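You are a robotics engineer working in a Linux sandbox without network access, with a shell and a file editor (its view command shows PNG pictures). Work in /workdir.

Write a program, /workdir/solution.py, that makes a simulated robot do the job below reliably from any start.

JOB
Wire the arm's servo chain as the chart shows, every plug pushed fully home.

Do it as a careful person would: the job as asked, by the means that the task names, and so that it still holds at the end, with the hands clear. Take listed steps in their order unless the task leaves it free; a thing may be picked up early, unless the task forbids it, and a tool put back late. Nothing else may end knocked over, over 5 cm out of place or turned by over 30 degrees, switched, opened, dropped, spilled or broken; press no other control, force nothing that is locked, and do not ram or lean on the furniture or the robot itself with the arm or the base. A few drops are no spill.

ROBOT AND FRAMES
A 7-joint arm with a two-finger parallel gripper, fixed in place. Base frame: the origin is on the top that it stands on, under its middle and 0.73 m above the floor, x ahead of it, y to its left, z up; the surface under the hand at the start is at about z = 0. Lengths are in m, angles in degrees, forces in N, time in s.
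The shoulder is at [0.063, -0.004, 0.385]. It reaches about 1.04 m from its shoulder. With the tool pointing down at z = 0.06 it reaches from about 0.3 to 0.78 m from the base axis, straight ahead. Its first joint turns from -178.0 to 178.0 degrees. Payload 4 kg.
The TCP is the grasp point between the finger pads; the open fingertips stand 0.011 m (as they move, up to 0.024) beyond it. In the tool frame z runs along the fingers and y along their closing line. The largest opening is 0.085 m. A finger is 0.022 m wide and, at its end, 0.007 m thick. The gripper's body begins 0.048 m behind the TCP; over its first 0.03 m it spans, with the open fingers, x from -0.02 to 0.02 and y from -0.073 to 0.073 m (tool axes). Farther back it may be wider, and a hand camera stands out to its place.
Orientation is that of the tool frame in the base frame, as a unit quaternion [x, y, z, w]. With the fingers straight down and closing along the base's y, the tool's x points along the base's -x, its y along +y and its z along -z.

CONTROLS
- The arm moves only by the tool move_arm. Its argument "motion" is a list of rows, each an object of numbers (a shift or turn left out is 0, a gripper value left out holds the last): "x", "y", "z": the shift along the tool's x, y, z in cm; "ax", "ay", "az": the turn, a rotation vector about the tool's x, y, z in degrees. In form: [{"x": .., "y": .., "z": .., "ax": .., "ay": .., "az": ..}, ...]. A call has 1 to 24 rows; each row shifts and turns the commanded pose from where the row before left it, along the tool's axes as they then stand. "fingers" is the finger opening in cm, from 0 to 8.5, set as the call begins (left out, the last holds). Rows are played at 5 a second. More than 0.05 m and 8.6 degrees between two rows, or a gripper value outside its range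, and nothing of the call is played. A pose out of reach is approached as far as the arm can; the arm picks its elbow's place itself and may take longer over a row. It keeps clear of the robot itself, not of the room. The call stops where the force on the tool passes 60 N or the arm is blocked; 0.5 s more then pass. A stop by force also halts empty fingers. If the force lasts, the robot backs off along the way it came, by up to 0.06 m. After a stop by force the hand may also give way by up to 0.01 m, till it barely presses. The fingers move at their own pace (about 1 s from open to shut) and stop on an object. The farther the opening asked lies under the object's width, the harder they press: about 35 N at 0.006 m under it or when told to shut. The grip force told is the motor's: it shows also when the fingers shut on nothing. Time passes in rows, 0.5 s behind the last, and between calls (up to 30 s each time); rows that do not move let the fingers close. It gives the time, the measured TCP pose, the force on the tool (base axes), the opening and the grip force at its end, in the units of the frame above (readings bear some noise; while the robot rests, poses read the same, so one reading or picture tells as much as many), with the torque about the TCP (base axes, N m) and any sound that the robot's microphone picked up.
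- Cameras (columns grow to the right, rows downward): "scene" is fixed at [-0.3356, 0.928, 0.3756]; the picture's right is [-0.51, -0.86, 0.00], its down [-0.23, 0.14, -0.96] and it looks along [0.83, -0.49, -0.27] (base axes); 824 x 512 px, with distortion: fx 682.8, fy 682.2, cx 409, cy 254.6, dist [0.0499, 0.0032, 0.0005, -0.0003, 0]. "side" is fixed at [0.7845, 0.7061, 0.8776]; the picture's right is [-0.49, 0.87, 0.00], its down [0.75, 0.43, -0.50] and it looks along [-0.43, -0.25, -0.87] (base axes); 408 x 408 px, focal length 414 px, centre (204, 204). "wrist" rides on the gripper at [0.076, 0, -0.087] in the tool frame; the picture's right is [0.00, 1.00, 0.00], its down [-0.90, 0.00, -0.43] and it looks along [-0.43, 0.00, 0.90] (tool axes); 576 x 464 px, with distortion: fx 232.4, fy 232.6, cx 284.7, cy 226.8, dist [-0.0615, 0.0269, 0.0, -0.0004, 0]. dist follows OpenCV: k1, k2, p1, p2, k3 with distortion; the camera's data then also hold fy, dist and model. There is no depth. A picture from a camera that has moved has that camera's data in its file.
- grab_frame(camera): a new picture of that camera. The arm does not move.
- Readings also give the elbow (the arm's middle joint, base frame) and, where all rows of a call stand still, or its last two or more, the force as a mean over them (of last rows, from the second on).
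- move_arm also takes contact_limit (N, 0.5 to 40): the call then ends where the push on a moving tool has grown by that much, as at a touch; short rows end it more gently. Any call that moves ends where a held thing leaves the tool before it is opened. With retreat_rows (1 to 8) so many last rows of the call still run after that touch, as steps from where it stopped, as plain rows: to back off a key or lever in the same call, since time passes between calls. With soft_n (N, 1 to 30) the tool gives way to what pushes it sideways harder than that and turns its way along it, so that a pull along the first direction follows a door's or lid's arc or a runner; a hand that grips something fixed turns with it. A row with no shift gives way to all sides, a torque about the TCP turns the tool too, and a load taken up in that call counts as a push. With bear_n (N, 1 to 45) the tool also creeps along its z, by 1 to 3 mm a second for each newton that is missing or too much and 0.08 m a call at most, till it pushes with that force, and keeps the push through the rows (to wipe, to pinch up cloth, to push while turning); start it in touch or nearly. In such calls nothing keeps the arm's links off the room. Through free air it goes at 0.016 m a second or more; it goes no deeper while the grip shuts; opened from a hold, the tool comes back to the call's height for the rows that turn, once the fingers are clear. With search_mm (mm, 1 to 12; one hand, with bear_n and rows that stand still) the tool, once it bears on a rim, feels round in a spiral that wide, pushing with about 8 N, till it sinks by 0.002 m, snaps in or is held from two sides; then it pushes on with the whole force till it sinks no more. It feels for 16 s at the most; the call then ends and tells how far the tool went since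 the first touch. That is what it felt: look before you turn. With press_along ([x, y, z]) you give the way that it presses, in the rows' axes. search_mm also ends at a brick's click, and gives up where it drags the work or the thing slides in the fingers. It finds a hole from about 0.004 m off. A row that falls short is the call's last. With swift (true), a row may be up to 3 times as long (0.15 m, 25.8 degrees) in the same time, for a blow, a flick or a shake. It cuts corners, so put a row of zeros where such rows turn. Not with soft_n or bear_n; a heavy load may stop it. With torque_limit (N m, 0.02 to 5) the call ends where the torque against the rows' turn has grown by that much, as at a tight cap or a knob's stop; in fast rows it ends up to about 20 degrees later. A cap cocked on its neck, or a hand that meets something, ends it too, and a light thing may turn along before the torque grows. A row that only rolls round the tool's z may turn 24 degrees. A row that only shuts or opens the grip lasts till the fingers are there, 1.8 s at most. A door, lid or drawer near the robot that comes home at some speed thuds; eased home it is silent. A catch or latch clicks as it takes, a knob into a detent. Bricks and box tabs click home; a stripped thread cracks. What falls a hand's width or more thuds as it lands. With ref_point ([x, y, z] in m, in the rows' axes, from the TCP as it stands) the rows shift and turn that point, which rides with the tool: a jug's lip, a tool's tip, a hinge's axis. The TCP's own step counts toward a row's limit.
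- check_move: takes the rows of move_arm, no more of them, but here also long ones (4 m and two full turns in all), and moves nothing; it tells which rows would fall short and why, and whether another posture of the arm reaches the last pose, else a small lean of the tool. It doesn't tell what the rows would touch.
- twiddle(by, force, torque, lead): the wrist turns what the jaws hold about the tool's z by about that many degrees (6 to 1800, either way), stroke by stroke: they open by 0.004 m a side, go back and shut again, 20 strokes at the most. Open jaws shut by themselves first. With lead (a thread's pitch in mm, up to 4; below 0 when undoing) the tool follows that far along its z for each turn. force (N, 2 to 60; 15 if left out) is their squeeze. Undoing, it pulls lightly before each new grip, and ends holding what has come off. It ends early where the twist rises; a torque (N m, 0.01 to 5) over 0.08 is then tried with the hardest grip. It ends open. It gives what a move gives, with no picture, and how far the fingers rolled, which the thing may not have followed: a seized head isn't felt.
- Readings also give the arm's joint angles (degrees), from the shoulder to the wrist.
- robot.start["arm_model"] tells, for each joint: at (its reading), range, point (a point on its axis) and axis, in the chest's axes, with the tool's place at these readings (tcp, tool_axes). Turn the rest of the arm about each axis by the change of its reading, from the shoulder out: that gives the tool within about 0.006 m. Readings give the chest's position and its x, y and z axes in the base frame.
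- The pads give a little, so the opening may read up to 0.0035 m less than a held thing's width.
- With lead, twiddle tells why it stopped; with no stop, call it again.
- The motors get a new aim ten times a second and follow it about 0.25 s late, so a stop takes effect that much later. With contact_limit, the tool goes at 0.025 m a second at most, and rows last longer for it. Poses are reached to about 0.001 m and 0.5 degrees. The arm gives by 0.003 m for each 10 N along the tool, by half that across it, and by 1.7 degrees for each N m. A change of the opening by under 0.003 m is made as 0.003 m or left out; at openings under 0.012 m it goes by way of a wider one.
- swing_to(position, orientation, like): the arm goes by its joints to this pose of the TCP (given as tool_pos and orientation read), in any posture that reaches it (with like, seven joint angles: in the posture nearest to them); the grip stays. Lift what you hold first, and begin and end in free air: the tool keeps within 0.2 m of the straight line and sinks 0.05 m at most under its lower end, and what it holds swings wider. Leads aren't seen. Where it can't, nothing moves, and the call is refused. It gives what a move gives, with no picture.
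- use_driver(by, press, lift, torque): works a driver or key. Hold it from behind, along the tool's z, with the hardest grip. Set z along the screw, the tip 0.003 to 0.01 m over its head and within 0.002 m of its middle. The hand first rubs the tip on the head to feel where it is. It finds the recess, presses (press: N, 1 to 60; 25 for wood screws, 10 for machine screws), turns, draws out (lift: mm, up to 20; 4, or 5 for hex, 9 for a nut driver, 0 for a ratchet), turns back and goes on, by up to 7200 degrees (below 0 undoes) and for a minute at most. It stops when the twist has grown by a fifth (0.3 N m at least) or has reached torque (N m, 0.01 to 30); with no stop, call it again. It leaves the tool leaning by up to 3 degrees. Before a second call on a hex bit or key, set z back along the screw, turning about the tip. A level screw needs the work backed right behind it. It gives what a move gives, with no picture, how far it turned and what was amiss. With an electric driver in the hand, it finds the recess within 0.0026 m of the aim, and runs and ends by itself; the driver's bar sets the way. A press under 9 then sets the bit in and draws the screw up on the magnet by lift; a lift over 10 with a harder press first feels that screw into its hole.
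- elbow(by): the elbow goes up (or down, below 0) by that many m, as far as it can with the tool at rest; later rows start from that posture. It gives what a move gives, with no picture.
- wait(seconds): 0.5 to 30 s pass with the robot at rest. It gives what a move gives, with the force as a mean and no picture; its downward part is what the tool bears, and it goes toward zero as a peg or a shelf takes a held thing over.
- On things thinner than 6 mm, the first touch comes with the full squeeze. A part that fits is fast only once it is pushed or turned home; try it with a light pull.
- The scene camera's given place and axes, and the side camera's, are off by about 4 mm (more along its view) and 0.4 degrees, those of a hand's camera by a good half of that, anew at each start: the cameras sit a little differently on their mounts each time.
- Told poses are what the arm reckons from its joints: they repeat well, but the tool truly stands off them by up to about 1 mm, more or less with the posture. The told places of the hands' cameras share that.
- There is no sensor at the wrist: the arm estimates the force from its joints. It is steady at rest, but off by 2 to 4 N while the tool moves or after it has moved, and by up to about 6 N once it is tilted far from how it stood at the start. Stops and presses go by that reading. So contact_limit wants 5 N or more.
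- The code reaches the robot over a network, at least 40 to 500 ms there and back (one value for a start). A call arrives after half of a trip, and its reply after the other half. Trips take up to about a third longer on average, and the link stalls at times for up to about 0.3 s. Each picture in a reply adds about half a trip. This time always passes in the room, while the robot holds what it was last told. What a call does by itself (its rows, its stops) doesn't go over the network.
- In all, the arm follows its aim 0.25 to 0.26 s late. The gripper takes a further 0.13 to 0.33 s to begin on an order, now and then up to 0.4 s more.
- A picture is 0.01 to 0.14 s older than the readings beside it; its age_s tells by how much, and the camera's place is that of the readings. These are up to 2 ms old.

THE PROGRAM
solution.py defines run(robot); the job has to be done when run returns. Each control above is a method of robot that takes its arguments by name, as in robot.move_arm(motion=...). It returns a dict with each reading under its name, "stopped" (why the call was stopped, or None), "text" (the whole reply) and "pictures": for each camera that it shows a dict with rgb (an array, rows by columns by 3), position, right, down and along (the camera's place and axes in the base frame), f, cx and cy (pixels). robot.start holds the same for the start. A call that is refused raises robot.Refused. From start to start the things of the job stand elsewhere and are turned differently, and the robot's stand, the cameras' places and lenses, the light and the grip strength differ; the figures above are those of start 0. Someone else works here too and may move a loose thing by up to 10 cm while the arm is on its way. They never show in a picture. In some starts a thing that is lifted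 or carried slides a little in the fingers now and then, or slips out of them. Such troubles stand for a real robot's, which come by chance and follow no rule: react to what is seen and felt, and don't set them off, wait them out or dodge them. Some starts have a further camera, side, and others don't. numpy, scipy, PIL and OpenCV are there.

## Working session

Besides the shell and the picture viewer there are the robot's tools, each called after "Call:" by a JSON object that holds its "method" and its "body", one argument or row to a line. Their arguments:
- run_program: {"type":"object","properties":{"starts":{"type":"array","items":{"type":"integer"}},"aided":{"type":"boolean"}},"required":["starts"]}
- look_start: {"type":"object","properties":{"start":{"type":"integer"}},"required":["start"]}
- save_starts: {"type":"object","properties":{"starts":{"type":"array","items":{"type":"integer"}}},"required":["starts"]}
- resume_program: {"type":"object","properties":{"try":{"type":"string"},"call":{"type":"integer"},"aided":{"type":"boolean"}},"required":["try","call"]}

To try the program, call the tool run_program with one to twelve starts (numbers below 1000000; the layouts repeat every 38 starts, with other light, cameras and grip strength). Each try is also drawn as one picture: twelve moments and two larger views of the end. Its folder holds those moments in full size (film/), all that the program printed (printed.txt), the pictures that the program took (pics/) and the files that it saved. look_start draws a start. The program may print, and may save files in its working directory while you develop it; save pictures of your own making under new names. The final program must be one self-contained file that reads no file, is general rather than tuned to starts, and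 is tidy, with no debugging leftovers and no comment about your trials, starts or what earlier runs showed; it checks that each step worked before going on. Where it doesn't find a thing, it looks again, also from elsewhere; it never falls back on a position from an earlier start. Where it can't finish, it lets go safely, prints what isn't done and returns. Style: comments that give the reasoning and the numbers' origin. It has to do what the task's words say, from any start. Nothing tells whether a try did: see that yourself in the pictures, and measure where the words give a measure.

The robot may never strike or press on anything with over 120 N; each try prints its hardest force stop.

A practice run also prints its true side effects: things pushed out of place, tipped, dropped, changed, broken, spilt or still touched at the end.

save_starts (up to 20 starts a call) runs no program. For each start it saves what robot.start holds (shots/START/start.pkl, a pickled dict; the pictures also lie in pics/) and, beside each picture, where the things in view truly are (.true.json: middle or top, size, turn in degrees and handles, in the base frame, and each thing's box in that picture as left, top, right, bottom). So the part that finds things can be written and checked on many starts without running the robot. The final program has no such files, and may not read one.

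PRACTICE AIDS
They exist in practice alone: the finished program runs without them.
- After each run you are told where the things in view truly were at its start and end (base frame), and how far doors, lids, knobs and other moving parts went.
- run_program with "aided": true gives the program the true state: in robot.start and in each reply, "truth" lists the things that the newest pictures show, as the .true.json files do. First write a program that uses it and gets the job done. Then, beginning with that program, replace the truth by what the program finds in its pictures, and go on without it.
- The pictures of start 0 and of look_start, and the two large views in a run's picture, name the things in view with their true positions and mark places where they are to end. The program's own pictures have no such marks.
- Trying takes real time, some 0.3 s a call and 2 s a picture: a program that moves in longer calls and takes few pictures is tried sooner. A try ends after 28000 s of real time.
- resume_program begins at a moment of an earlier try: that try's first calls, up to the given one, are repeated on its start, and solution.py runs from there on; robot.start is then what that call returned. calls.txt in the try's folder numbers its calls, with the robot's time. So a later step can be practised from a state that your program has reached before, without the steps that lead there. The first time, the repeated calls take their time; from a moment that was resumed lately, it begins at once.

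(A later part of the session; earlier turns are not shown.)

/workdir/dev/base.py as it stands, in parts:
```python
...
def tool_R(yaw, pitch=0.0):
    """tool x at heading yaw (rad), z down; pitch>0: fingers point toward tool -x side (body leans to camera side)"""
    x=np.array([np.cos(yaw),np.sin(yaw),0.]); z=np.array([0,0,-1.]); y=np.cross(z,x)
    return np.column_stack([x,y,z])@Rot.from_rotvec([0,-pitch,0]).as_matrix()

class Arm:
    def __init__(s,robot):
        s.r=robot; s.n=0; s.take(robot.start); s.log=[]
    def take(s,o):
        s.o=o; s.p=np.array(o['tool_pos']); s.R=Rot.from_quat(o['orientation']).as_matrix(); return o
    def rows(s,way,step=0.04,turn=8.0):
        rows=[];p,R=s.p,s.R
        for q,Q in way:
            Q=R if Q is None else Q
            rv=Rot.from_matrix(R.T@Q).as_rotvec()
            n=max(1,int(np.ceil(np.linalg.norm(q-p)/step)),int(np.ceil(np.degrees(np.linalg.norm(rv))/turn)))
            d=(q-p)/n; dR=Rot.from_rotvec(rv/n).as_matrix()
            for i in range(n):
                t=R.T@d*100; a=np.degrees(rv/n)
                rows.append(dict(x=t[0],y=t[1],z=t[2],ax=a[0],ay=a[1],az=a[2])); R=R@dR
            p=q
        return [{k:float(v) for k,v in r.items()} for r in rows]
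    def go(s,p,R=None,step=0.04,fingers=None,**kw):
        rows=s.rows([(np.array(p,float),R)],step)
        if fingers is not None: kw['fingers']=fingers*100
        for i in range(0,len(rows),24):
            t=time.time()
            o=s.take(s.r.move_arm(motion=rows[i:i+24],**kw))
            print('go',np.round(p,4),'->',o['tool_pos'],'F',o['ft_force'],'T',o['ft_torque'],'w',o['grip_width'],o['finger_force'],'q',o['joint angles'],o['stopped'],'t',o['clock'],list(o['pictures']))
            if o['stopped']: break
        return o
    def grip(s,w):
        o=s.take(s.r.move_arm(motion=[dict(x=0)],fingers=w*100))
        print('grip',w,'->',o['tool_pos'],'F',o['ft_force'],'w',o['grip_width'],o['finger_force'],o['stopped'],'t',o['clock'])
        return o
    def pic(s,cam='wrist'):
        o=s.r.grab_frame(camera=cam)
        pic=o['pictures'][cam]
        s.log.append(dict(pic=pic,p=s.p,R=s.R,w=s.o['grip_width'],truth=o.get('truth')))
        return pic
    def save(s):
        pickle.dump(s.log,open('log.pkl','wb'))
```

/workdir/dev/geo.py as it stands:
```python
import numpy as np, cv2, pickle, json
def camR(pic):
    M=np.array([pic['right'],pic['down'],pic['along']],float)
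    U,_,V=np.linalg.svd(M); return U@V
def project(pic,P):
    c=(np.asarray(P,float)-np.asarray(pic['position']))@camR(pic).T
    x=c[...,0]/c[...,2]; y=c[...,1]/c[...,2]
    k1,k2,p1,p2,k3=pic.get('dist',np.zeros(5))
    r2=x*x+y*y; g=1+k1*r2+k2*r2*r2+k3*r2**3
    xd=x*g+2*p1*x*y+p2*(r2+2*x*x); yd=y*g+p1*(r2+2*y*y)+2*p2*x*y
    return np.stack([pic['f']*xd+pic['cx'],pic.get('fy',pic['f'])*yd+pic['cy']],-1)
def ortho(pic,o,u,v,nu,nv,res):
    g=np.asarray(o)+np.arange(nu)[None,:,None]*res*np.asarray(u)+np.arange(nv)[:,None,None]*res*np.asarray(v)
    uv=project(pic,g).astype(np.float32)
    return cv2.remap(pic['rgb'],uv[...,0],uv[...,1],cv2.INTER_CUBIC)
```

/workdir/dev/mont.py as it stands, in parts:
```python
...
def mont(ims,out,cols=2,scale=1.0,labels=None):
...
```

```bash
cd /workdir; grep -v "^    \(power\|bus\)" runs/005_start0/printed.txt | head -42 | cut -c1-220; grep "bus plug \[0.3[56]" runs/005_start0/printed.txt; python3 - <<'EOF'
import sys; sys.path.insert(0,'dev')
from geo import *; from mont import mont
L=pickle.load(open('runs/005_start0/log.pkl','rb'))
W=[l['pic']['rgb'][150:400,160:410,::-1] for l in L[3:] if l['pic']['rgb'].shape[0]==464]
mont(W,'v/a.png',4,1.8)
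S=[l['pic']['rgb'][200:460,400:700,::-1] for l in L if l['pic']['rgb'].shape[0]==512]
mont(S,'v/b.png',3,2)
EOF
```

```text
go [0.357 0.402 0.1  ] -> [0.3574, 0.4023, 0.0995] F [0.0, -0.6, 0.0] T [0.2, 0.05, 0.08] w 0.0324 0.0 q [60.6, 48.8, 11.6, 95.5, -14.4, 37.3, 51.6] None t 2.8 []
[0.3575, 0.4018, 0.0996] [0.688, 0.726, -0.001, 0.0] [0.2, -0.9, -0.5]
[0.354  0.4781 0.1872] [ 0.9986  0.0523 -0.0014] [ 0.0477 -0.9004  0.4324]
[0.3575, 0.4018, 0.0995] [0.688, 0.726, -0.001, 0.0] [0.2, -1.0, -0.6]
[0.3539 0.4781 0.1871] [ 0.9986  0.0523 -0.0015] [ 0.0478 -0.9003  0.4325]
[0.3575, 0.4018, 0.0996] [0.688, 0.726, -0.001, 0.0] [0.2, -0.9, -0.5]
[0.3539 0.4781 0.1871] [ 0.9986  0.0523 -0.0015] [ 0.0478 -0.9003  0.4325]
go [0.357  0.403  0.0255] -> [0.3567, 0.4024, 0.0252] F [-1.8, 0.4, 0.3] T [0.11, -0.23, -0.1] w 0.0324 0.2 q [59.5, 57.3, 9.7, 95.3, -17.1, 28.9, 53.6] None t 8.0 []
grip 0.0 -> [0.3571, 0.4026, 0.0259] F [-1.7, 0.3, -0.4] w 0.0158 34.6 None t 9.8
go [0.357 0.403 0.061] -> [0.357, 0.403, 0.0613] F [1.4, 0.9, -2.3] T [0.03, 0.12, -0.06] w 0.0158 35.0 q [60.1, 53.1, 10.6, 95.9, -16.0, 32.4, 52.6] None t 11.0 []
go [0.363 0.36  0.061] -> [0.3626, 0.3605, 0.0603] F [0.0, 1.2, 0.2] T [-0.07, 0.1, 0.03] w 0.0158 35.0 q [56.1, 51.1, 9.6, 102.1, -16.1, 28.1, 54.3] None t 12.4 []
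go [0.363 0.352 0.061] -> [0.3634, 0.3513, 0.0612] F [2.4, 2.2, -0.9] T [-0.09, 0.45, 0.08] w 0.0158 34.2 q [55.2, 50.6, 9.3, 103.4, -15.9, 27.3, 54.9] None t 13.6 []
0 [0.3632, 0.3495, 0.0612] [-0.1, 2.2, 0.2] [-0.06, 0.12, 0.06] None []
1 [0.3638, 0.3483, 0.0612] [0.8, 0.8, -0.5] [0.1, 0.2, 0.09] None []
2 [0.363, 0.3459, 0.0609] [-0.4, 0.3, -0.5] [0.19, 0.01, 0.18] None []
3 [0.3635, 0.3444, 0.0607] [-1.4, -0.1, 0.4] [0.23, -0.13, 0.21] None []
4 [0.3634, 0.3423, 0.0607] [-1.5, -1.1, -0.9] [0.39, -0.24, 0.14] None []
5 [0.364, 0.3401, 0.0602] [1.0, 1.0, -2.5] [0.17, -0.23, 0.2] None []
6 [0.364, 0.3398, 0.0604] [0.3, 4.1, -3.2] [0.22, -0.19, 0.18] None []
7 [0.364, 0.3392, 0.0604] [0.9, 4.8, -4.3] [0.41, -0.2, 0.2] None []
8 [0.3641, 0.3373, 0.0604] [3.1, 6.5, -4.7] [0.25, -0.01, 0.14] None []
9 [0.3641, 0.335, 0.0604] [2.3, 5.5, -4.8] [0.17, -0.14, 0.18] None []
10 [0.3641, 0.3345, 0.0605] [2.8, 8.1, -5.5] [0.24, -0.13, 0.18] None []
11 [0.3638, 0.3338, 0.0605] [1.8, 10.2, -6.7] [0.24, -0.14, 0.16] None []
clock: 28.3
tool_pos: [0.3638, 0.3338, 0.0605]
orientation: [0.705, 0.71, 0.007, -0.004]
ft_force: [1.8, 10.2, -6.7]
mean force: [1.87, 10.23, -6.92]
ft_torque: [0.24, -0.14, 0.16]
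grip_width: 0.0158
finger_force: 34.7
joint angles: [52.3, 49.6, 7.6, 106.8, -15.6, 23.8, 57.3]
elbow: [0.2611, 0.251, 0.6571]
joints allow a turn about the tool's z of: [280.0, -190.0]
chest position: [-0.0, -0.0001, 0.3847]
chest axes: [[1.0, 0.0, -0.0001], [0.0, 1.0, -0.0001], [0.0001, 0.0001, 1.0]]
grip 0.026 -> [0.3638, 0.3338, 0.0604] F [-0.7, 0.9, -1.1] w 0.0259 0.1 None t 30.4
go [0.3638 0.3338 0.1204] -> [0.3631, 0.3289, 0.1213] F [0.2, 2.4, -1.7] T [-0.11, 0.07, 0.12] w 0.0259 0.1 q [54.5, 42.1, 10.7, 106.4, -12.9, 32.7, 54.4] None t 31.8 []
    bus plug [0.358, 0.399, 0.008] -177.0 90 [0.016, 0.015, 0.047]
    bus plug [0.358, 0.4, 0.043] -177.0 90 [0.016, 0.015, 0.047]
    bus plug [0.363, 0.357, 0.042] -180.0 90 [0.016, 0.015, 0.047]
    bus plug [0.365, 0.331, 0.042] -180.0 89 [0.016, 0.015, 0.047]
    bus plug [0.365, 0.331, 0.042] -180.0 90 [0.016, 0.015, 0.047]
```

View /workdir/v/a.png

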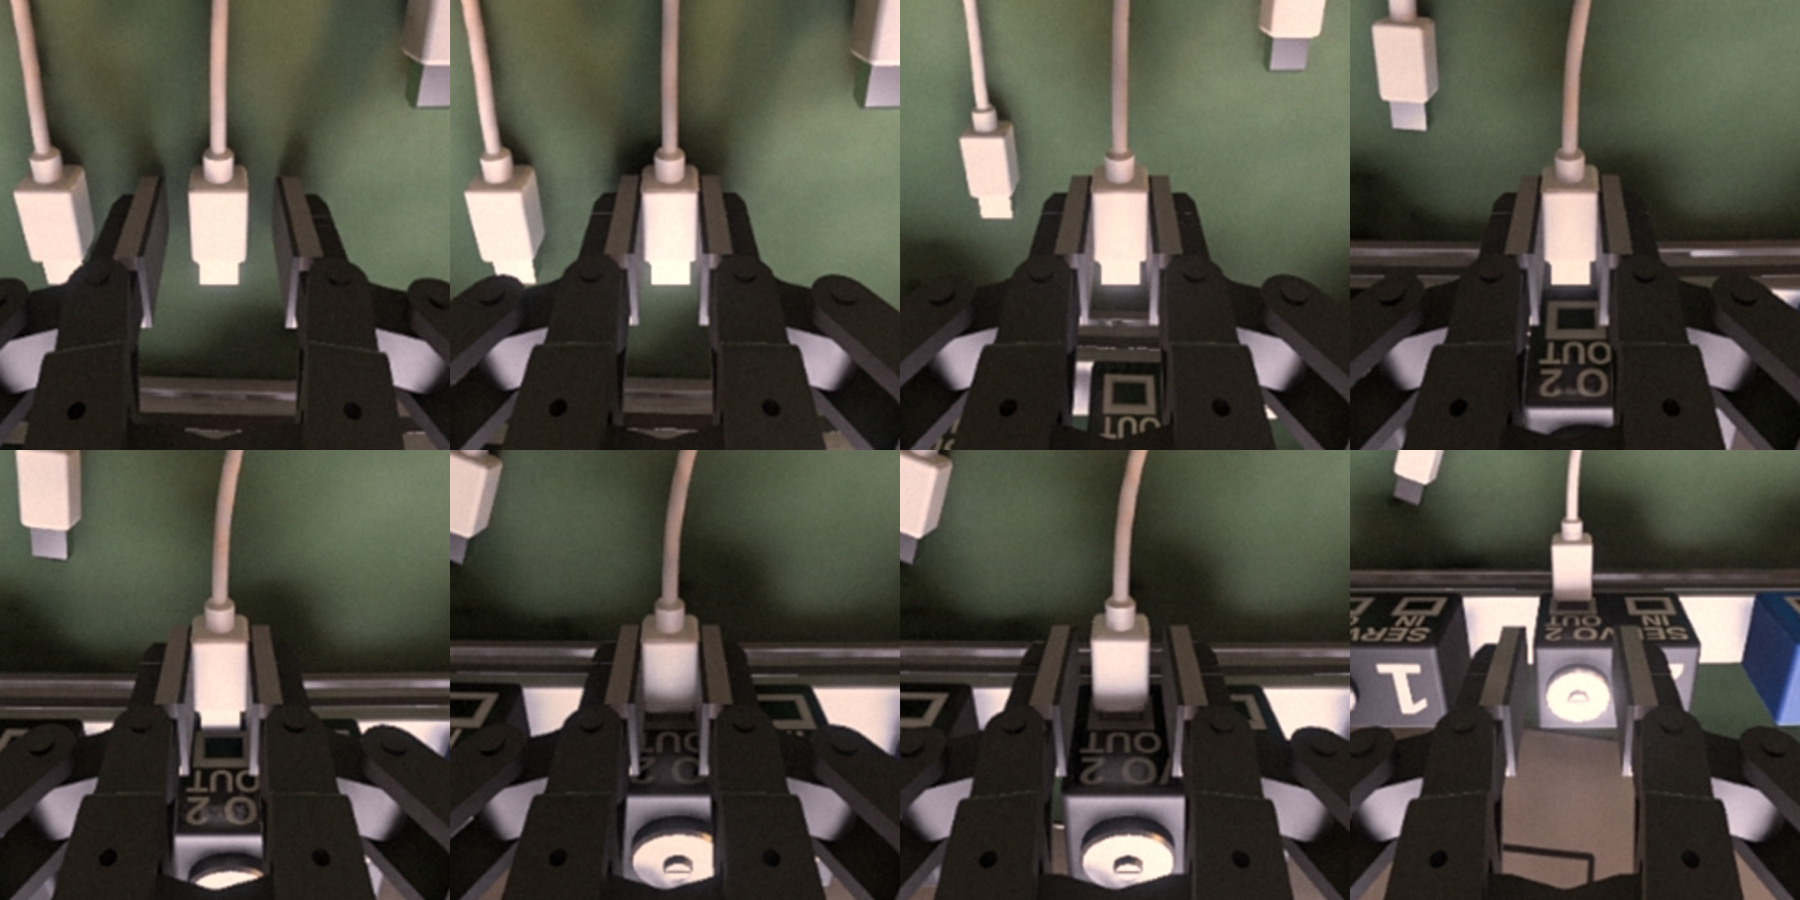

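View /workdir/v/b.png

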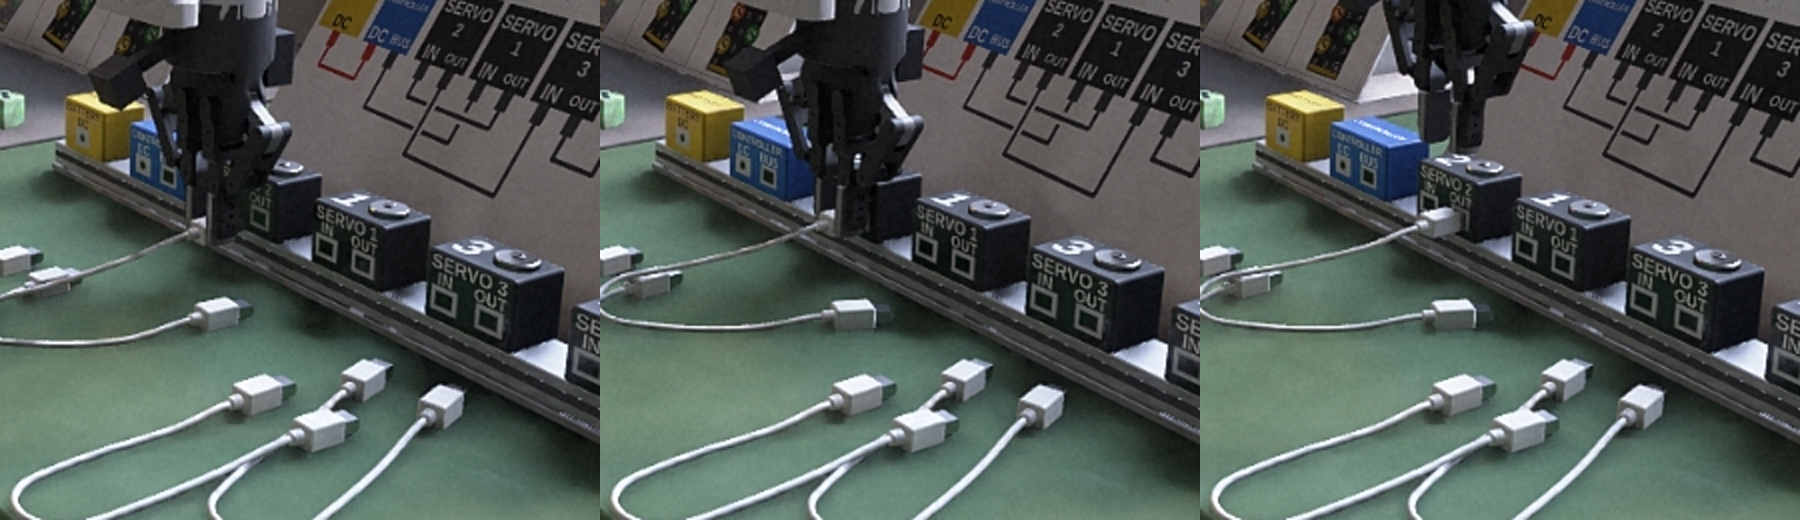

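```bash
cd /workdir; cat dev/base.py > solution.py; cat >> solution.py <<'EOF'

STD={'clock','tool_pos','orientation','ft_force','ft_torque','grip_width','finger_force','joint angles','elbow',"joints allow a turn about the tool's z of",'chest position','chest axes','mean force'}
def extra(o): return [l for l in o['text'].split('\n') if l.split(':')[0] not in STD]
def show(a,near):
    a.pic()
    for t in a.log[-1]['truth'] or []:
        if 'plug' in t['name'] and np.linalg.norm(np.array(t['centre'][:2])-near[:2])<0.025: print('   ',t['name'],t['centre'],t['yaw'],t['tilt'])
def mv(a,tag,**kw):
    o=a.take(a.r.move_arm(**kw))
    print(tag,o['tool_pos'],np.round(np.degrees(Rot.from_matrix(tool_R(np.pi/2).T@a.R).as_rotvec()),1),o['ft_force'],o['ft_torque'],o['grip_width'],o['stopped'],o['clock'],extra(o))
    return o
def run(robot):
    a=Arm(robot)
    R=tool_R(np.pi/2)
    a.go([0.357,0.402,0.10],tool_R(np.radians(93)),fingers=0.032)
    a.go([0.357,0.405,0.0285],tool_R(np.radians(93)),step=0.02)
    a.grip(0.0); z=a.p[2]+0.035
    a.go([0.357,0.403,z],None,step=0.02)
    a.go([0.364,0.350,z],R,step=0.02)
    for k in range(16):
        o=mv(a,k,motion=[dict(x=-0.2),dict(x=0),dict(x=0)])
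        if o['ft_force'][1]>28: break
    show(a,a.p)
    for k in range(8):
        o=mv(a,'pull',motion=[dict(x=0.5),dict(x=0),dict(x=0)])
    for dx,dz in ((0,0),(0.002,0),(0,0.002),(-0.003,-0.003)):
        a.go([0.364+dx,0.350,z+dz],R,step=0.02)
        o=mv(a,'search',motion=[dict(x=0)]*3,bear_n=28,press_along=[-1,0,0],search_mm=5)
        show(a,a.p)
        o=mv(a,'pull',motion=[dict(x=0.5)]*6)
    a.save()
EOF
```

```text
(no output)
```

Call:
{"method": "run_program", "body": {
  "starts": [0],
  "aided": true
}}

```text
start 0: the program ran to its end; ended at 75 s after 46 calls; force stops 0; side effects: chain lead a is still touched; picture: runs/006_start0/film.png
truly, at the start (base frame, m): power lead middle [0.614, 0.551, 0.003]; power plug middle [0.598, 0.446, 0.008], turned 158.0 degrees; power plug middle [0.553, 0.464, 0.008], turned 158.0 degrees; bus lead middle [0.427, 0.568, 0.003]; bus plug middle [0.458, 0.465, 0.008], turned -176.0 degrees; bus plug middle [0.41, 0.462, 0.008], turned -176.0 degrees; bus lead middle [0.328, 0.503, 0.003]; bus plug middle [0.357, 0.399, 0.008], turned -177.0 degrees; bus plug middle [0.309, 0.397, 0.008], turned -177.0 degrees; bus lead middle [0.181, 0.55, 0.004]; bus plug middle [0.208, 0.446, 0.008], turned -178.0 degrees; bus plug middle [0.159, 0.444, 0.008], turned -179.0 degrees; bus lead middle [0.137, 0.473, 0.003]; bus plug middle [0.192, 0.38, 0.008], turned -164.0 degrees; bus plug middle [0.146, 0.366, 0.008], turned -162.0 degrees; wiring chart middle [0.345, 0.107, 0.133], turned 169.0 degrees
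truly, at the end (base frame, m): power lead middle [0.614, 0.551, 0.003]; power plug middle [0.598, 0.446, 0.008], turned 158.0 degrees; power plug middle [0.553, 0.464, 0.008], turned 158.0 degrees; bus lead middle [0.427, 0.568, 0.003]; bus plug middle [0.458, 0.465, 0.008], turned -176.0 degrees; bus plug middle [0.41, 0.462, 0.008], turned -176.0 degrees; bus lead middle [0.348, 0.46, 0.015]; bus plug middle [0.365, 0.355, 0.046], turned -180.0 degrees; bus plug middle [0.288, 0.365, 0.008], turned 159.0 degrees; bus lead middle [0.181, 0.55, 0.004]; bus plug middle [0.208, 0.446, 0.008], turned -178.0 degrees; bus plug middle [0.159, 0.444, 0.008], turned -179.0 degrees; bus lead middle [0.137, 0.473, 0.003]; bus plug middle [0.192, 0.38, 0.008], turned -164.0 degrees; bus plug middle [0.146, 0.366, 0.008], turned -162.0 degrees; wiring chart middle [0.345, 0.107, 0.133], turned 169.0 degrees
 one 41.6 ['the tool went since the first touch: [-0.0001, -0.0064, 0.0013]', 'stopped in row 3: it sank and bears again, or is held from two sides; the commanded pose is now the measured one']
    bus plug [0.365, 0.33, 0.043] -179.0 86
pull [0.3634, 0.3634, 0.067] [-0.3  5.  -0.9] [0.3, -1.7, -2.6] [0.21, 0.08, 0.15] 0.0158 None 43.5 []
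go [0.366  0.35   0.0632] -> [0.3664, 0.3493, 0.0633] F [1.4, 0.8, -0.3] T [0.04, 0.36, 0.06] w 0.0158 35.2 q [54.7, 50.3, 9.3, 103.6, -15.8, 27.1, 55.2] None t 44.4 []
search [0.3642, 0.3334, 0.0652] [-0.2  6.8 -1.3] [1.3, 2.4, -2.0] [-0.09, 0.18, 0.06] 0.0158 stopped in row 3: it sank and bears again, or is held from two sides; the commanded pose is now the measured one 50.3 ['the tool went since the first touch: [-0.0023, -0.0099, 0.001]', 'stopped in row 3: it sank and bears again, or is held from two sides; the commanded pose is now the measured one']
    bus plug [0.365, 0.331, 0.044] -179.0 84
pull [0.3634, 0.3636, 0.0687] [-0.4  7.1 -1.4] [-0.3, -1.3, -0.7] [0.27, 0.0, 0.02] 0.0158 None 52.3 []
go [0.364  0.35   0.0652] -> [0.3633, 0.3491, 0.0652] F [0.4, 1.3, 0.1] T [-0.01, 0.05, 0.0] w 0.0158 34.6 q [54.6, 50.0, 8.6, 103.8, -14.4, 27.3, 53.7] None t 53.3 []
search [0.3642, 0.3319, 0.0647] [-0.5  8.9 -0.6] [1.2, 1.3, 0.8] [0.08, 0.58, 0.02] 0.0158 stopped in row 3: it sank and bears again, or is held from two sides; the commanded pose is now the measured one 61.5 ['the tool went since the first touch: [0.0008, -0.011, -0.0011]', 'stopped in row 3: it sank and bears again, or is held from two sides; the commanded pose is now the measured one']
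    bus plug [0.365, 0.33, 0.044] -179.0 85
pull [0.3643, 0.3614, 0.0691] [-0.4  9.  -0.6] [-1.9, -1.2, -0.6] [0.3, -0.16, 0.02] 0.0158 None 63.4 []
go [0.361  0.35   0.0602] -> [0.3601, 0.3499, 0.0599] F [0.9, 0.6, 0.0] T [0.0, 0.18, 0.14] w 0.0158 34.5 q [54.4, 50.5, 7.7, 104.0, -13.1, 26.3, 52.3] None t 64.4 []
search [0.3642, 0.3281, 0.0636] [-0.6  5.8 -0.5] [-0.1, 2.7, -1.0] [-0.03, 0.07, -0.11] 0.0158 stopped in row 3: it sank and bears again, or is held from two sides; the commanded pose is now the measured one 73.1 ['the tool went since the first touch: [0.0033, -0.0147, 0.0028]', 'heard: snap', 'stopped in row 3: it sank and bears again, or is held from two sides; the commanded pose is now the measured one']
    bus plug [0.365, 0.326, 0.043] -180.0 87
pull [0.3638, 0.3578, 0.0667] [-0.6  5.8 -0.6] [-0.7, -0.2, -0.7] [0.15, 0.0, 0.1] 0.0158 None 75.0 ['heard: pop']
```

```bash
cd /workdir; cat runs/006_start0/printed.txt | cut -c1-260 | head -32
```

```text
go [0.357 0.402 0.1  ] -> [0.3571, 0.4018, 0.0996] F [-0.5, -0.6, 0.0] T [0.22, 0.03, 0.04] w 0.0324 0.0 q [60.7, 48.7, 11.7, 96.0, -14.7, 36.8, 51.6] None t 2.8 []
go [0.357  0.405  0.0285] -> [0.3572, 0.4051, 0.029] F [0.6, -1.4, -0.4] T [0.39, 0.01, 0.09] w 0.0324 0.0 q [59.2, 56.9, 8.9, 95.1, -15.5, 29.0, 52.3] None t 4.2 []
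grip 0.0 -> [0.3572, 0.405, 0.0282] F [-0.3, -1.0, -0.3] w 0.0158 34.8 None t 5.6
go [0.357  0.403  0.0632] -> [0.3567, 0.4032, 0.0638] F [-1.7, 1.6, -1.2] T [-0.03, -0.11, 0.05] w 0.0158 34.8 q [60.2, 52.8, 10.8, 95.7, -15.9, 33.1, 53.2] None t 6.7 []
go [0.364  0.35   0.0632] -> [0.3635, 0.3499, 0.0637] F [-0.8, 0.6, 0.4] T [0.1, -0.06, -0.12] w 0.0158 35.2 q [55.1, 50.2, 9.4, 103.9, -16.3, 27.0, 55.4] None t 7.9 []
0 [0.3643, 0.3487, 0.0629] [-0.1  0.1  0.1] [-0.4, -0.1, 0.8] [0.26, -0.06, -0.02] 0.0158 None 9.1 []
1 [0.3642, 0.3463, 0.0627] [-0.1  0.1  0.1] [0.2, -0.3, 0.9] [0.25, 0.03, -0.04] 0.0158 None 10.3 []
2 [0.3639, 0.3442, 0.0628] [-0.1  0.1  0.1] [1.5, 0.4, -1.4] [0.13, 0.14, -0.04] 0.0158 None 11.5 []
3 [0.364, 0.3419, 0.0626] [-0.1  0.2  0.1] [1.3, 1.3, 0.1] [0.12, 0.05, 0.05] 0.0158 None 12.8 []
4 [0.3644, 0.3412, 0.0627] [-0.1  0.2  0.1] [0.3, 2.4, -0.2] [0.25, 0.06, 0.02] 0.0158 None 13.9 []
5 [0.3644, 0.3403, 0.0628] [-0.2  0.5  0.1] [0.3, 4.6, -1.0] [0.24, -0.02, 0.03] 0.0158 None 15.2 []
6 [0.3644, 0.3372, 0.0628] [-0.2  0.4  0.1] [1.7, 5.0, -1.7] [0.05, 0.27, 0.01] 0.0158 None 16.4 []
7 [0.3643, 0.3368, 0.0629] [-0.2  0.6  0.1] [1.6, 7.0, -2.3] [0.04, 0.25, 0.03] 0.0158 None 17.6 []
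8 [0.3645, 0.3366, 0.0628] [-0.2  0.8 -0. ] [1.5, 8.2, -3.4] [0.19, 0.31, 0.04] 0.0158 None 18.8 []
9 [0.3641, 0.3359, 0.0632] [-0.3  1.  -0.1] [2.0, 10.6, -4.0] [0.28, 0.26, 0.06] 0.0158 None 20.0 []
10 [0.3642, 0.3353, 0.0632] [-0.3  1.1 -0.2] [0.6, 12.7, -5.1] [0.36, 0.11, 0.04] 0.0158 None 21.2 []
11 [0.3641, 0.335, 0.0633] [-0.4  1.4 -0.2] [1.9, 14.1, -6.2] [0.45, 0.21, 0.05] 0.0158 None 22.4 []
12 [0.3641, 0.3346, 0.0633] [-0.4  1.5 -0.3] [1.2, 16.5, -6.7] [0.49, 0.21, 0.03] 0.0158 None 23.6 []
13 [0.3641, 0.3342, 0.0634] [-0.4  1.9 -0.3] [0.8, 20.7, -7.8] [0.45, 0.18, 0.06] 0.0158 None 24.9 []
14 [0.3645, 0.3301, 0.0631] [-0.4  1.4 -0.3] [-0.3, 17.0, -6.3] [0.3, 0.05, 0.03] 0.0158 None 26.1 ['heard: snap']
15 [0.3644, 0.3301, 0.0632] [-0.5  1.6 -0.3] [-0.1, 20.3, -7.6] [0.39, 0.04, 0.03] 0.0158 None 27.3 []
    bus plug [0.365, 0.325, 0.043] -180.0 88
pull [0.3645, 0.3302, 0.063] [-0.4  1.1 -0.2] [0.9, 13.0, -5.5] [0.25, 0.0, 0.08] 0.0158 None 28.7 []
pull [0.3646, 0.3305, 0.0627] [-0.2  0.6 -0. ] [1.3, 5.7, -2.8] [0.17, 0.11, 0.11] 0.0158 None 29.9 []
pull [0.3646, 0.3308, 0.0628] [-0.1 -0.1  0.2] [0.5, -1.9, -1.5] [-0.14, 0.07, 0.12] 0.0158 None 31.1 []
pull [0.3648, 0.3319, 0.0622] [-0.  -0.6  0.3] [0.3, -5.0, 1.0] [-0.52, 0.06, 0.12] 0.0158 None 32.3 []
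pull [0.364, 0.343, 0.0627] [-0.1  0.1  0.1] [1.5, -0.6, -0.4] [0.22, 0.26, 0.06] 0.0158 None 33.5 ['heard: pop']
pull [0.3641, 0.3477, 0.0628] [-0.1  0.1  0.1] [0.8, -1.5, -0.9] [0.28, 0.17, 0.06] 0.0158 None 34.8 []
pull [0.3637, 0.3527, 0.0623] [-0.1  0.1  0.1] [-0.4, -1.0, -0.2] [0.3, 0.06, -0.02] 0.0158 None 36.0 []
pull [0.364, 0.3581, 0.0626] [-0.1  0.1  0.1] [0.0, -1.4, 0.9] [0.42, 0.14, 0.1] 0.0158 None 37.2 []
go [0.364  0.35   0.0632] -> [0.3636, 0.3498, 0.0636] F [1.3, 1.5, -0.3] T [-0.07, 0.28, 0.07] w 0.0158 34.9 q [55.4, 50.2, 10.0, 103.9, -17.0, 27.2, 56.1] None t 38.0 []
search [0.3642, 0.3333, 0.0644] [-0.2  4.9 -0.9] [0.9, 1.2, -2.4] [0.09, 0.26, -0.05] 0.0158 stopped in row 3: it sank and bears again, or is held from two sides; the commanded pose is now the measured one 41.6 ['the tool went since the first touch: [-0.0001, 
```

```bash
cd /workdir; python3 - <<'EOF'
s=open('dev/base.py').read()
s=s.replace("s.r=robot; s.n=0; s.take(robot.start); s.log=[]","s.r=robot; s.n=0; s.take(robot.start); s.log=[]; s.cp=s.p.copy(); s.cR=s.R.copy(); s.quiet=False")
s=s.replace("rows=[];p,R=s.p,s.R","rows=[];p,R=s.cp,s.cR")
s=s.replace("        return [{k:float(v)","        s.cp,s.cR=p,R\n        return [{k:float(v)")
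s=s.replace("            print('go',","            if not s.quiet: print('go',")
s=s.replace("if o['stopped']: break","if o['stopped']: s.cp,s.cR=s.p.copy(),s.R.copy(); break")
s+='''
STD={'clock','tool_pos','orientation','ft_force','ft_torque','grip_width','finger_force','joint angles','elbow',"joints allow a turn about the tool's z of",'chest position','chest axes','mean force'}
def extra(o): return [l for l in o['text'].split('\\n') if l.split(':')[0] not in STD]
def show(a,near):
    a.pic()
    for t in a.log[-1]['truth'] or []:
        if 'plug' in t['name'] and np.linalg.norm(np.array(t['centre'][:2])-near[:2])<0.025: print('   ',t['name'],t['centre'],t['yaw'],t['tilt'])
'''
open('dev/base.py','w').write(s)
EOF
cat dev/base.py > solution.py; cat >> solution.py <<'EOF'
def rep(a,tag):
    o=a.o
    print(tag,o['tool_pos'],o['ft_force'],extra(o))
def run(robot):
    a=Arm(robot); a.quiet=True
    R=tool_R(np.pi/2)
    a.go([0.357,0.402,0.10],tool_R(np.radians(93)),fingers=0.032)
    a.go([0.357,0.405,0.0285],tool_R(np.radians(93)),step=0.02)
    a.grip(0.0); z=a.p[2]+0.035
    a.go([0.357,0.403,z],None,step=0.02)
    a.go([0.364,0.350,z],R,step=0.02); show(a,a.p)
    for dx,dz in ((1,0),(-1,0),(2,0),(-2,0),(3,0),(-3,0),(0,1),(0,-1),(0,2),(0,-2),(0,3),(0,-3)):
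        a.go([0.3642+dx/1e3,0.347,z+dz/1e3-0.0005],R,step=0.02); p0=a.p
        a.go([a.cp[0],0.330,a.cp[2]],R,step=0.003); rep(a,f'{dx} {dz} from {p0}')
        a.go([a.cp[0],0.352,a.cp[2]],R,step=0.01)
    show(a,a.p)
    a.go([0.357,0.403,z],R); a.go([0.357,0.403,z-0.034],R,step=0.02); a.grip(0.032); a.go([0.357,0.403,0.10],R)
    R2=tool_R(np.radians(68)); c=np.array([0.598,0.446,0])+0.005*R2[:,0]
    a.go(c+[0,0,0.1],R2); a.go(c+[0,0,0.0285],R2,step=0.02); a.pic(); a.grip(0); show(a,a.p); z=a.p[2]+0.035
    a.go(c+[0,0,z],R2,step=0.02); a.go([0.595,0.36,z],R,step=0.02); a.pic()
    a.go([0.595,0.348,z],R,step=0.02); show(a,a.p)
    for k in range(20):
        a.go(a.cp-[0,0.002,0],R); rep(a,k)
        if a.o['ft_force'][1]>25 or 'snap' in a.o['text']: break
    show(a,a.p)
    a.go([0.595,0.352,z],R,step=0.01); rep(a,'out')
    for dx,dz in ((1,0),(-1,0),(2,0),(-2,0),(3,0),(-3,0),(0,1),(0,-1),(0,2),(0,-2),(0,3),(0,-3)):
        a.go([0.595+dx/1e3,0.346,z+dz/1e3-0.0005],R,step=0.02); p0=a.p
        a.go([a.cp[0],0.329,a.cp[2]],R,step=0.003); rep(a,f'{dx} {dz} from {p0}')
        a.go([a.cp[0],0.352,a.cp[2]],R,step=0.01)
    show(a,a.p)
    a.save()
EOF
```

```text
(no output)
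```

Call:
{"method": "run_program", "body": {
  "starts": [0],
  "aided": true
}}

```text
start 0: the program ran to its end; ended at 128 s after 109 calls; force stops 0; side effects: chain lead a is still touched; picture: runs/007_start0/film.png
truly, at the start (base frame, m): power lead middle [0.614, 0.551, 0.003]; power plug middle [0.598, 0.446, 0.008], turned 158.0 degrees; power plug middle [0.553, 0.464, 0.008], turned 158.0 degrees; bus lead middle [0.427, 0.568, 0.003]; bus plug middle [0.458, 0.465, 0.008], turned -176.0 degrees; bus plug middle [0.41, 0.462, 0.008], turned -176.0 degrees; bus lead middle [0.328, 0.503, 0.003]; bus plug middle [0.357, 0.399, 0.008], turned -177.0 degrees; bus plug middle [0.309, 0.397, 0.008], turned -177.0 degrees; bus lead middle [0.181, 0.55, 0.004]; bus plug middle [0.208, 0.446, 0.008], turned -178.0 degrees; bus plug middle [0.159, 0.444, 0.008], turned -179.0 degrees; bus lead middle [0.137, 0.473, 0.003]; bus plug middle [0.192, 0.38, 0.008], turned -164.0 degrees; bus plug middle [0.146, 0.366, 0.008], turned -162.0 degrees; wiring chart middle [0.345, 0.107, 0.133], turned 169.0 degrees
truly, at the end (base frame, m): power lead middle [0.614, 0.466, 0.01]; power plug middle [0.595, 0.349, 0.039], turned -180.0 degrees; power plug middle [0.505, 0.447, 0.008], turned 118.0 degrees; bus lead middle [0.427, 0.568, 0.003]; bus plug middle [0.458, 0.465, 0.008], turned -176.0 degrees; bus plug middle [0.41, 0.462, 0.008], turned -176.0 degrees; bus lead middle [0.318, 0.491, 0.003]; bus plug middle [0.357, 0.399, 0.008], turned -180.0 degrees; bus plug middle [0.293, 0.376, 0.008], turned 176.0 degrees; bus lead middle [0.181, 0.55, 0.004]; bus plug middle [0.208, 0.446, 0.008], turned -178.0 degrees; bus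 plug middle [0.159, 0.444, 0.008], turned -179.0 degrees; bus lead middle [0.137, 0.473, 0.003]; bus plug middle [0.192, 0.38, 0.008], turned -164.0 degrees; bus plug middle [0.146, 0.366, 0.008], turned -162.0 degrees; target cube middle [0.79, 0.369, 0.016], turned -174.0 degrees
0.6, 18.5, -5.4] []
0 1 from [0.3645 0.348  0.0634] [0.3643, 0.3359, 0.0633] [1.2, 8.5, -6.3] []
0 -1 from [0.364  0.3474 0.062 ] [0.3646, 0.336, 0.063] [-0.1, 8.6, -1.2] []
0 2 from [0.3634 0.3477 0.065 ] [0.3643, 0.3358, 0.0633] [0.3, 9.5, -5.2] []
0 -2 from [0.3638 0.3475 0.0603] [0.3645, 0.336, 0.0629] [0.1, 7.0, 2.3] []
0 3 from [0.364  0.3476 0.0658] [0.3638, 0.3415, 0.0656] [1.0, 16.5, -7.0] []
0 -3 from [0.364  0.3479 0.0596] [0.3647, 0.3362, 0.0628] [-2.1, 7.7, 2.2] []
    bus plug [0.365, 0.348, 0.039] 180.0 91
grip 0.032 -> [0.3568, 0.4037, 0.0292] F [1.6, 0.0, 1.9] w 0.032 0.0 None t 58.1
grip 0 -> [0.5999, 0.4516, 0.028] F [1.6, 1.1, -0.2] w 0.0158 35.4 None t 64.3
    power plug [0.598, 0.446, 0.008] 158.0 90
    power plug [0.595, 0.342, 0.043] -180.0 90
0 [0.5948, 0.3471, 0.0628] [0.5, 1.6, 0.9] []
1 [0.5949, 0.3442, 0.0627] [-0.7, 0.0, -0.1] []
2 [0.5952, 0.3428, 0.0627] [0.3, 0.5, 0.4] []
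3 [0.5945, 0.3418, 0.0623] [1.3, 1.9, 0.2] []
4 [0.5946, 0.341, 0.0626] [-0.1, 3.0, 0.4] []
5 [0.5944, 0.3402, 0.0624] [0.5, 4.3, 0.1] []
6 [0.5943, 0.3398, 0.0625] [1.6, 6.6, -0.2] []
7 [0.5942, 0.3396, 0.0625] [2.2, 9.3, -1.7] []
8 [0.5944, 0.3384, 0.0626] [2.3, 10.9, -2.3] []
9 [0.5942, 0.3376, 0.0628] [2.8, 12.5, -2.4] []
10 [0.5942, 0.3371, 0.0629] [2.8, 14.8, -2.5] []
11 [0.5941, 0.3367, 0.063] [2.6, 17.1, -2.3] []
12 [0.5943, 0.3328, 0.0628] [3.2, 14.6, -2.9] ['heard: snap']
    power plug [0.595, 0.327, 0.042] -180.0 89
out [0.5953, 0.3526, 0.0627] [-0.4, 0.9, -0.8] ['heard: pop']
1 0 from [0.5957 0.3466 0.063 ] [0.5943, 0.3382, 0.0619] [0.3, 12.2, -4.2] []
-1 0 from [0.5939 0.347  0.0621] [0.594, 0.3395, 0.0619] [3.9, 11.4, -4.0] []
2 0 from [0.5964 0.3479 0.0622] [0.5944, 0.3381, 0.0618] [-0.7, 10.2, -3.4] []
-2 0 from [0.5928 0.3476 0.0624] [0.5939, 0.3397, 0.0621] [6.0, 11.2, -4.1] []
3 0 from [0.5978 0.3483 0.0623] [0.5946, 0.3396, 0.0619] [-1.8, 10.9, -2.8] []
-3 0 from [0.5921 0.3487 0.0624] [0.5913, 0.3419, 0.0625] [3.3, 14.4, -3.8] []
0 1 from [0.5946 0.3482 0.0632] [0.5943, 0.3397, 0.0622] [2.8, 11.2, -4.7] []
0 -1 from [0.5952 0.3492 0.0614] [0.5943, 0.3386, 0.0621] [0.3, 6.9, -2.7] []
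0 2 from [0.5941 0.349  0.0642] [0.5939, 0.3436, 0.0645] [2.7, 14.0, -4.0] []
0 -2 from [0.5946 0.3493 0.06  ] [0.5942, 0.3401, 0.061] [1.3, 9.8, -2.6] []
0 3 from [0.595  0.3491 0.065 ] [0.5943, 0.3439, 0.0659] [4.7, 14.0, -4.2] []
0 -3 from [0.5953 0.3501 0.059 ] [0.5944, 0.34, 0.0608] [1.9, 9.6, -1.0] []
    power plug [0.595, 0.349, 0.039] -180.0 95
```

```bash
cd /workdir; cat runs/007_start0/printed.txt | cut -c1-200 | head -36
```

```text
grip 0.0 -> [0.3575, 0.4042, 0.0284] F [0.6, -1.7, 0.2] w 0.0158 33.9 None t 5.6
    bus plug [0.364, 0.345, 0.043] -180.0 90
1 0 from [0.3653 0.347  0.0631] [0.3645, 0.3356, 0.063] [-0.8, 12.2, -3.0] []
-1 0 from [0.3635 0.3466 0.0626] [0.3639, 0.3357, 0.0631] [2.7, 8.1, -5.6] []
2 0 from [0.366  0.3475 0.0625] [0.3645, 0.3358, 0.063] [-1.0, 8.8, -2.5] []
-2 0 from [0.362  0.347  0.0626] [0.3619, 0.3427, 0.0638] [1.9, 18.3, -6.5] []
3 0 from [0.3668 0.3466 0.0624] [0.3672, 0.3426, 0.0637] [0.7, 17.7, -5.9] []
-3 0 from [0.3611 0.3472 0.0629] [0.3608, 0.3427, 0.0639] [0.6, 18.5, -5.4] []
0 1 from [0.3645 0.348  0.0634] [0.3643, 0.3359, 0.0633] [1.2, 8.5, -6.3] []
0 -1 from [0.364  0.3474 0.062 ] [0.3646, 0.336, 0.063] [-0.1, 8.6, -1.2] []
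0 2 from [0.3634 0.3477 0.065 ] [0.3643, 0.3358, 0.0633] [0.3, 9.5, -5.2] []
0 -2 from [0.3638 0.3475 0.0603] [0.3645, 0.336, 0.0629] [0.1, 7.0, 2.3] []
0 3 from [0.364  0.3476 0.0658] [0.3638, 0.3415, 0.0656] [1.0, 16.5, -7.0] []
0 -3 from [0.364  0.3479 0.0596] [0.3647, 0.3362, 0.0628] [-2.1, 7.7, 2.2] []
    bus plug [0.365, 0.348, 0.039] 180.0 91
grip 0.032 -> [0.3568, 0.4037, 0.0292] F [1.6, 0.0, 1.9] w 0.032 0.0 None t 58.1
grip 0 -> [0.5999, 0.4516, 0.028] F [1.6, 1.1, -0.2] w 0.0158 35.4 None t 64.3
    power plug [0.598, 0.446, 0.008] 158.0 90
    power plug [0.595, 0.342, 0.043] -180.0 90
0 [0.5948, 0.3471, 0.0628] [0.5, 1.6, 0.9] []
1 [0.5949, 0.3442, 0.0627] [-0.7, 0.0, -0.1] []
2 [0.5952, 0.3428, 0.0627] [0.3, 0.5, 0.4] []
3 [0.5945, 0.3418, 0.0623] [1.3, 1.9, 0.2] []
4 [0.5946, 0.341, 0.0626] [-0.1, 3.0, 0.4] []
5 [0.5944, 0.3402, 0.0624] [0.5, 4.3, 0.1] []
6 [0.5943, 0.3398, 0.0625] [1.6, 6.6, -0.2] []
7 [0.5942, 0.3396, 0.0625] [2.2, 9.3, -1.7] []
8 [0.5944, 0.3384, 0.0626] [2.3, 10.9, -2.3] []
9 [0.5942, 0.3376, 0.0628] [2.8, 12.5, -2.4] []
10 [0.5942, 0.3371, 0.0629] [2.8, 14.8, -2.5] []
11 [0.5941, 0.3367, 0.063] [2.6, 17.1, -2.3] []
12 [0.5943, 0.3328, 0.0628] [3.2, 14.6, -2.9] ['heard: snap']
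    power plug [0.595, 0.327, 0.042] -180.0 89
out [0.5953, 0.3526, 0.0627] [-0.4, 0.9, -0.8] ['heard: pop']
1 0 from [0.5957 0.3466 0.063 ] [0.5943, 0.3382, 0.0619] [0.3, 12.2, -4.2] []
-1 0 from [0.5939 0.347  0.0621] [0.594, 0.3395, 0.0619] [3.9, 11.4, -4.0] []
```

```bash
cd /workdir; cat > dev/t2.py <<'EOF'
import sys; sys.path.insert(0,'dev')
from geo import *; from mont import mont
L=pickle.load(open('runs/004_start0/log.pkl','rb'))
st=pickle.load(open('shots/0/start.pkl','rb'))
ims=[ortho(p,[0.645,0.255,0.073],[-1,0,0],[0,1,0],1900,240,1/3000)[...,::-1] for p in (st['pictures']['wrist'],L[0]['pic'],L[1]['pic'])]
L=pickle.load(open('runs/005_start0/log.pkl','rb'))
L2=pickle.load(open('runs/007_start0/log.pkl','rb'))
a=np.radians(93);d=np.array([np.cos(a),np.sin(a),0]);n=np.array([-d[1],d[0],0])
row=[]
for l,z in ((L[0],0.015),(L[3],0.015),(L[3],0.0115)):
    row.append(ortho(l['pic'],np.array([0.357,0.399,z])-0.03*d-0.02*n,d,n,600,400,1e-4)[...,::-1])
ims.append(np.hstack(row))
a=np.radians(68);d=np.array([np.cos(a),np.sin(a),0]);n=np.array([-d[1],d[0],0])
row=[]
for l,z in ((L2[2],0.015),(L2[2],0.0075),(L2[3],0.015)):
    row.append(ortho(l['pic'],np.array([0.598,0.446,z])-0.03*d-0.02*n,d,n,600,400,1e-4)[...,::-1])
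ims.append(np.hstack(row))
out=np.vstack([np.pad(i,((0,4),(0,1900-i.shape[1]),(0,0))) for i in ims])
cv2.imwrite('v/a.png',out)
EOF
python3 dev/t2.py
```

```text
(no output)
```

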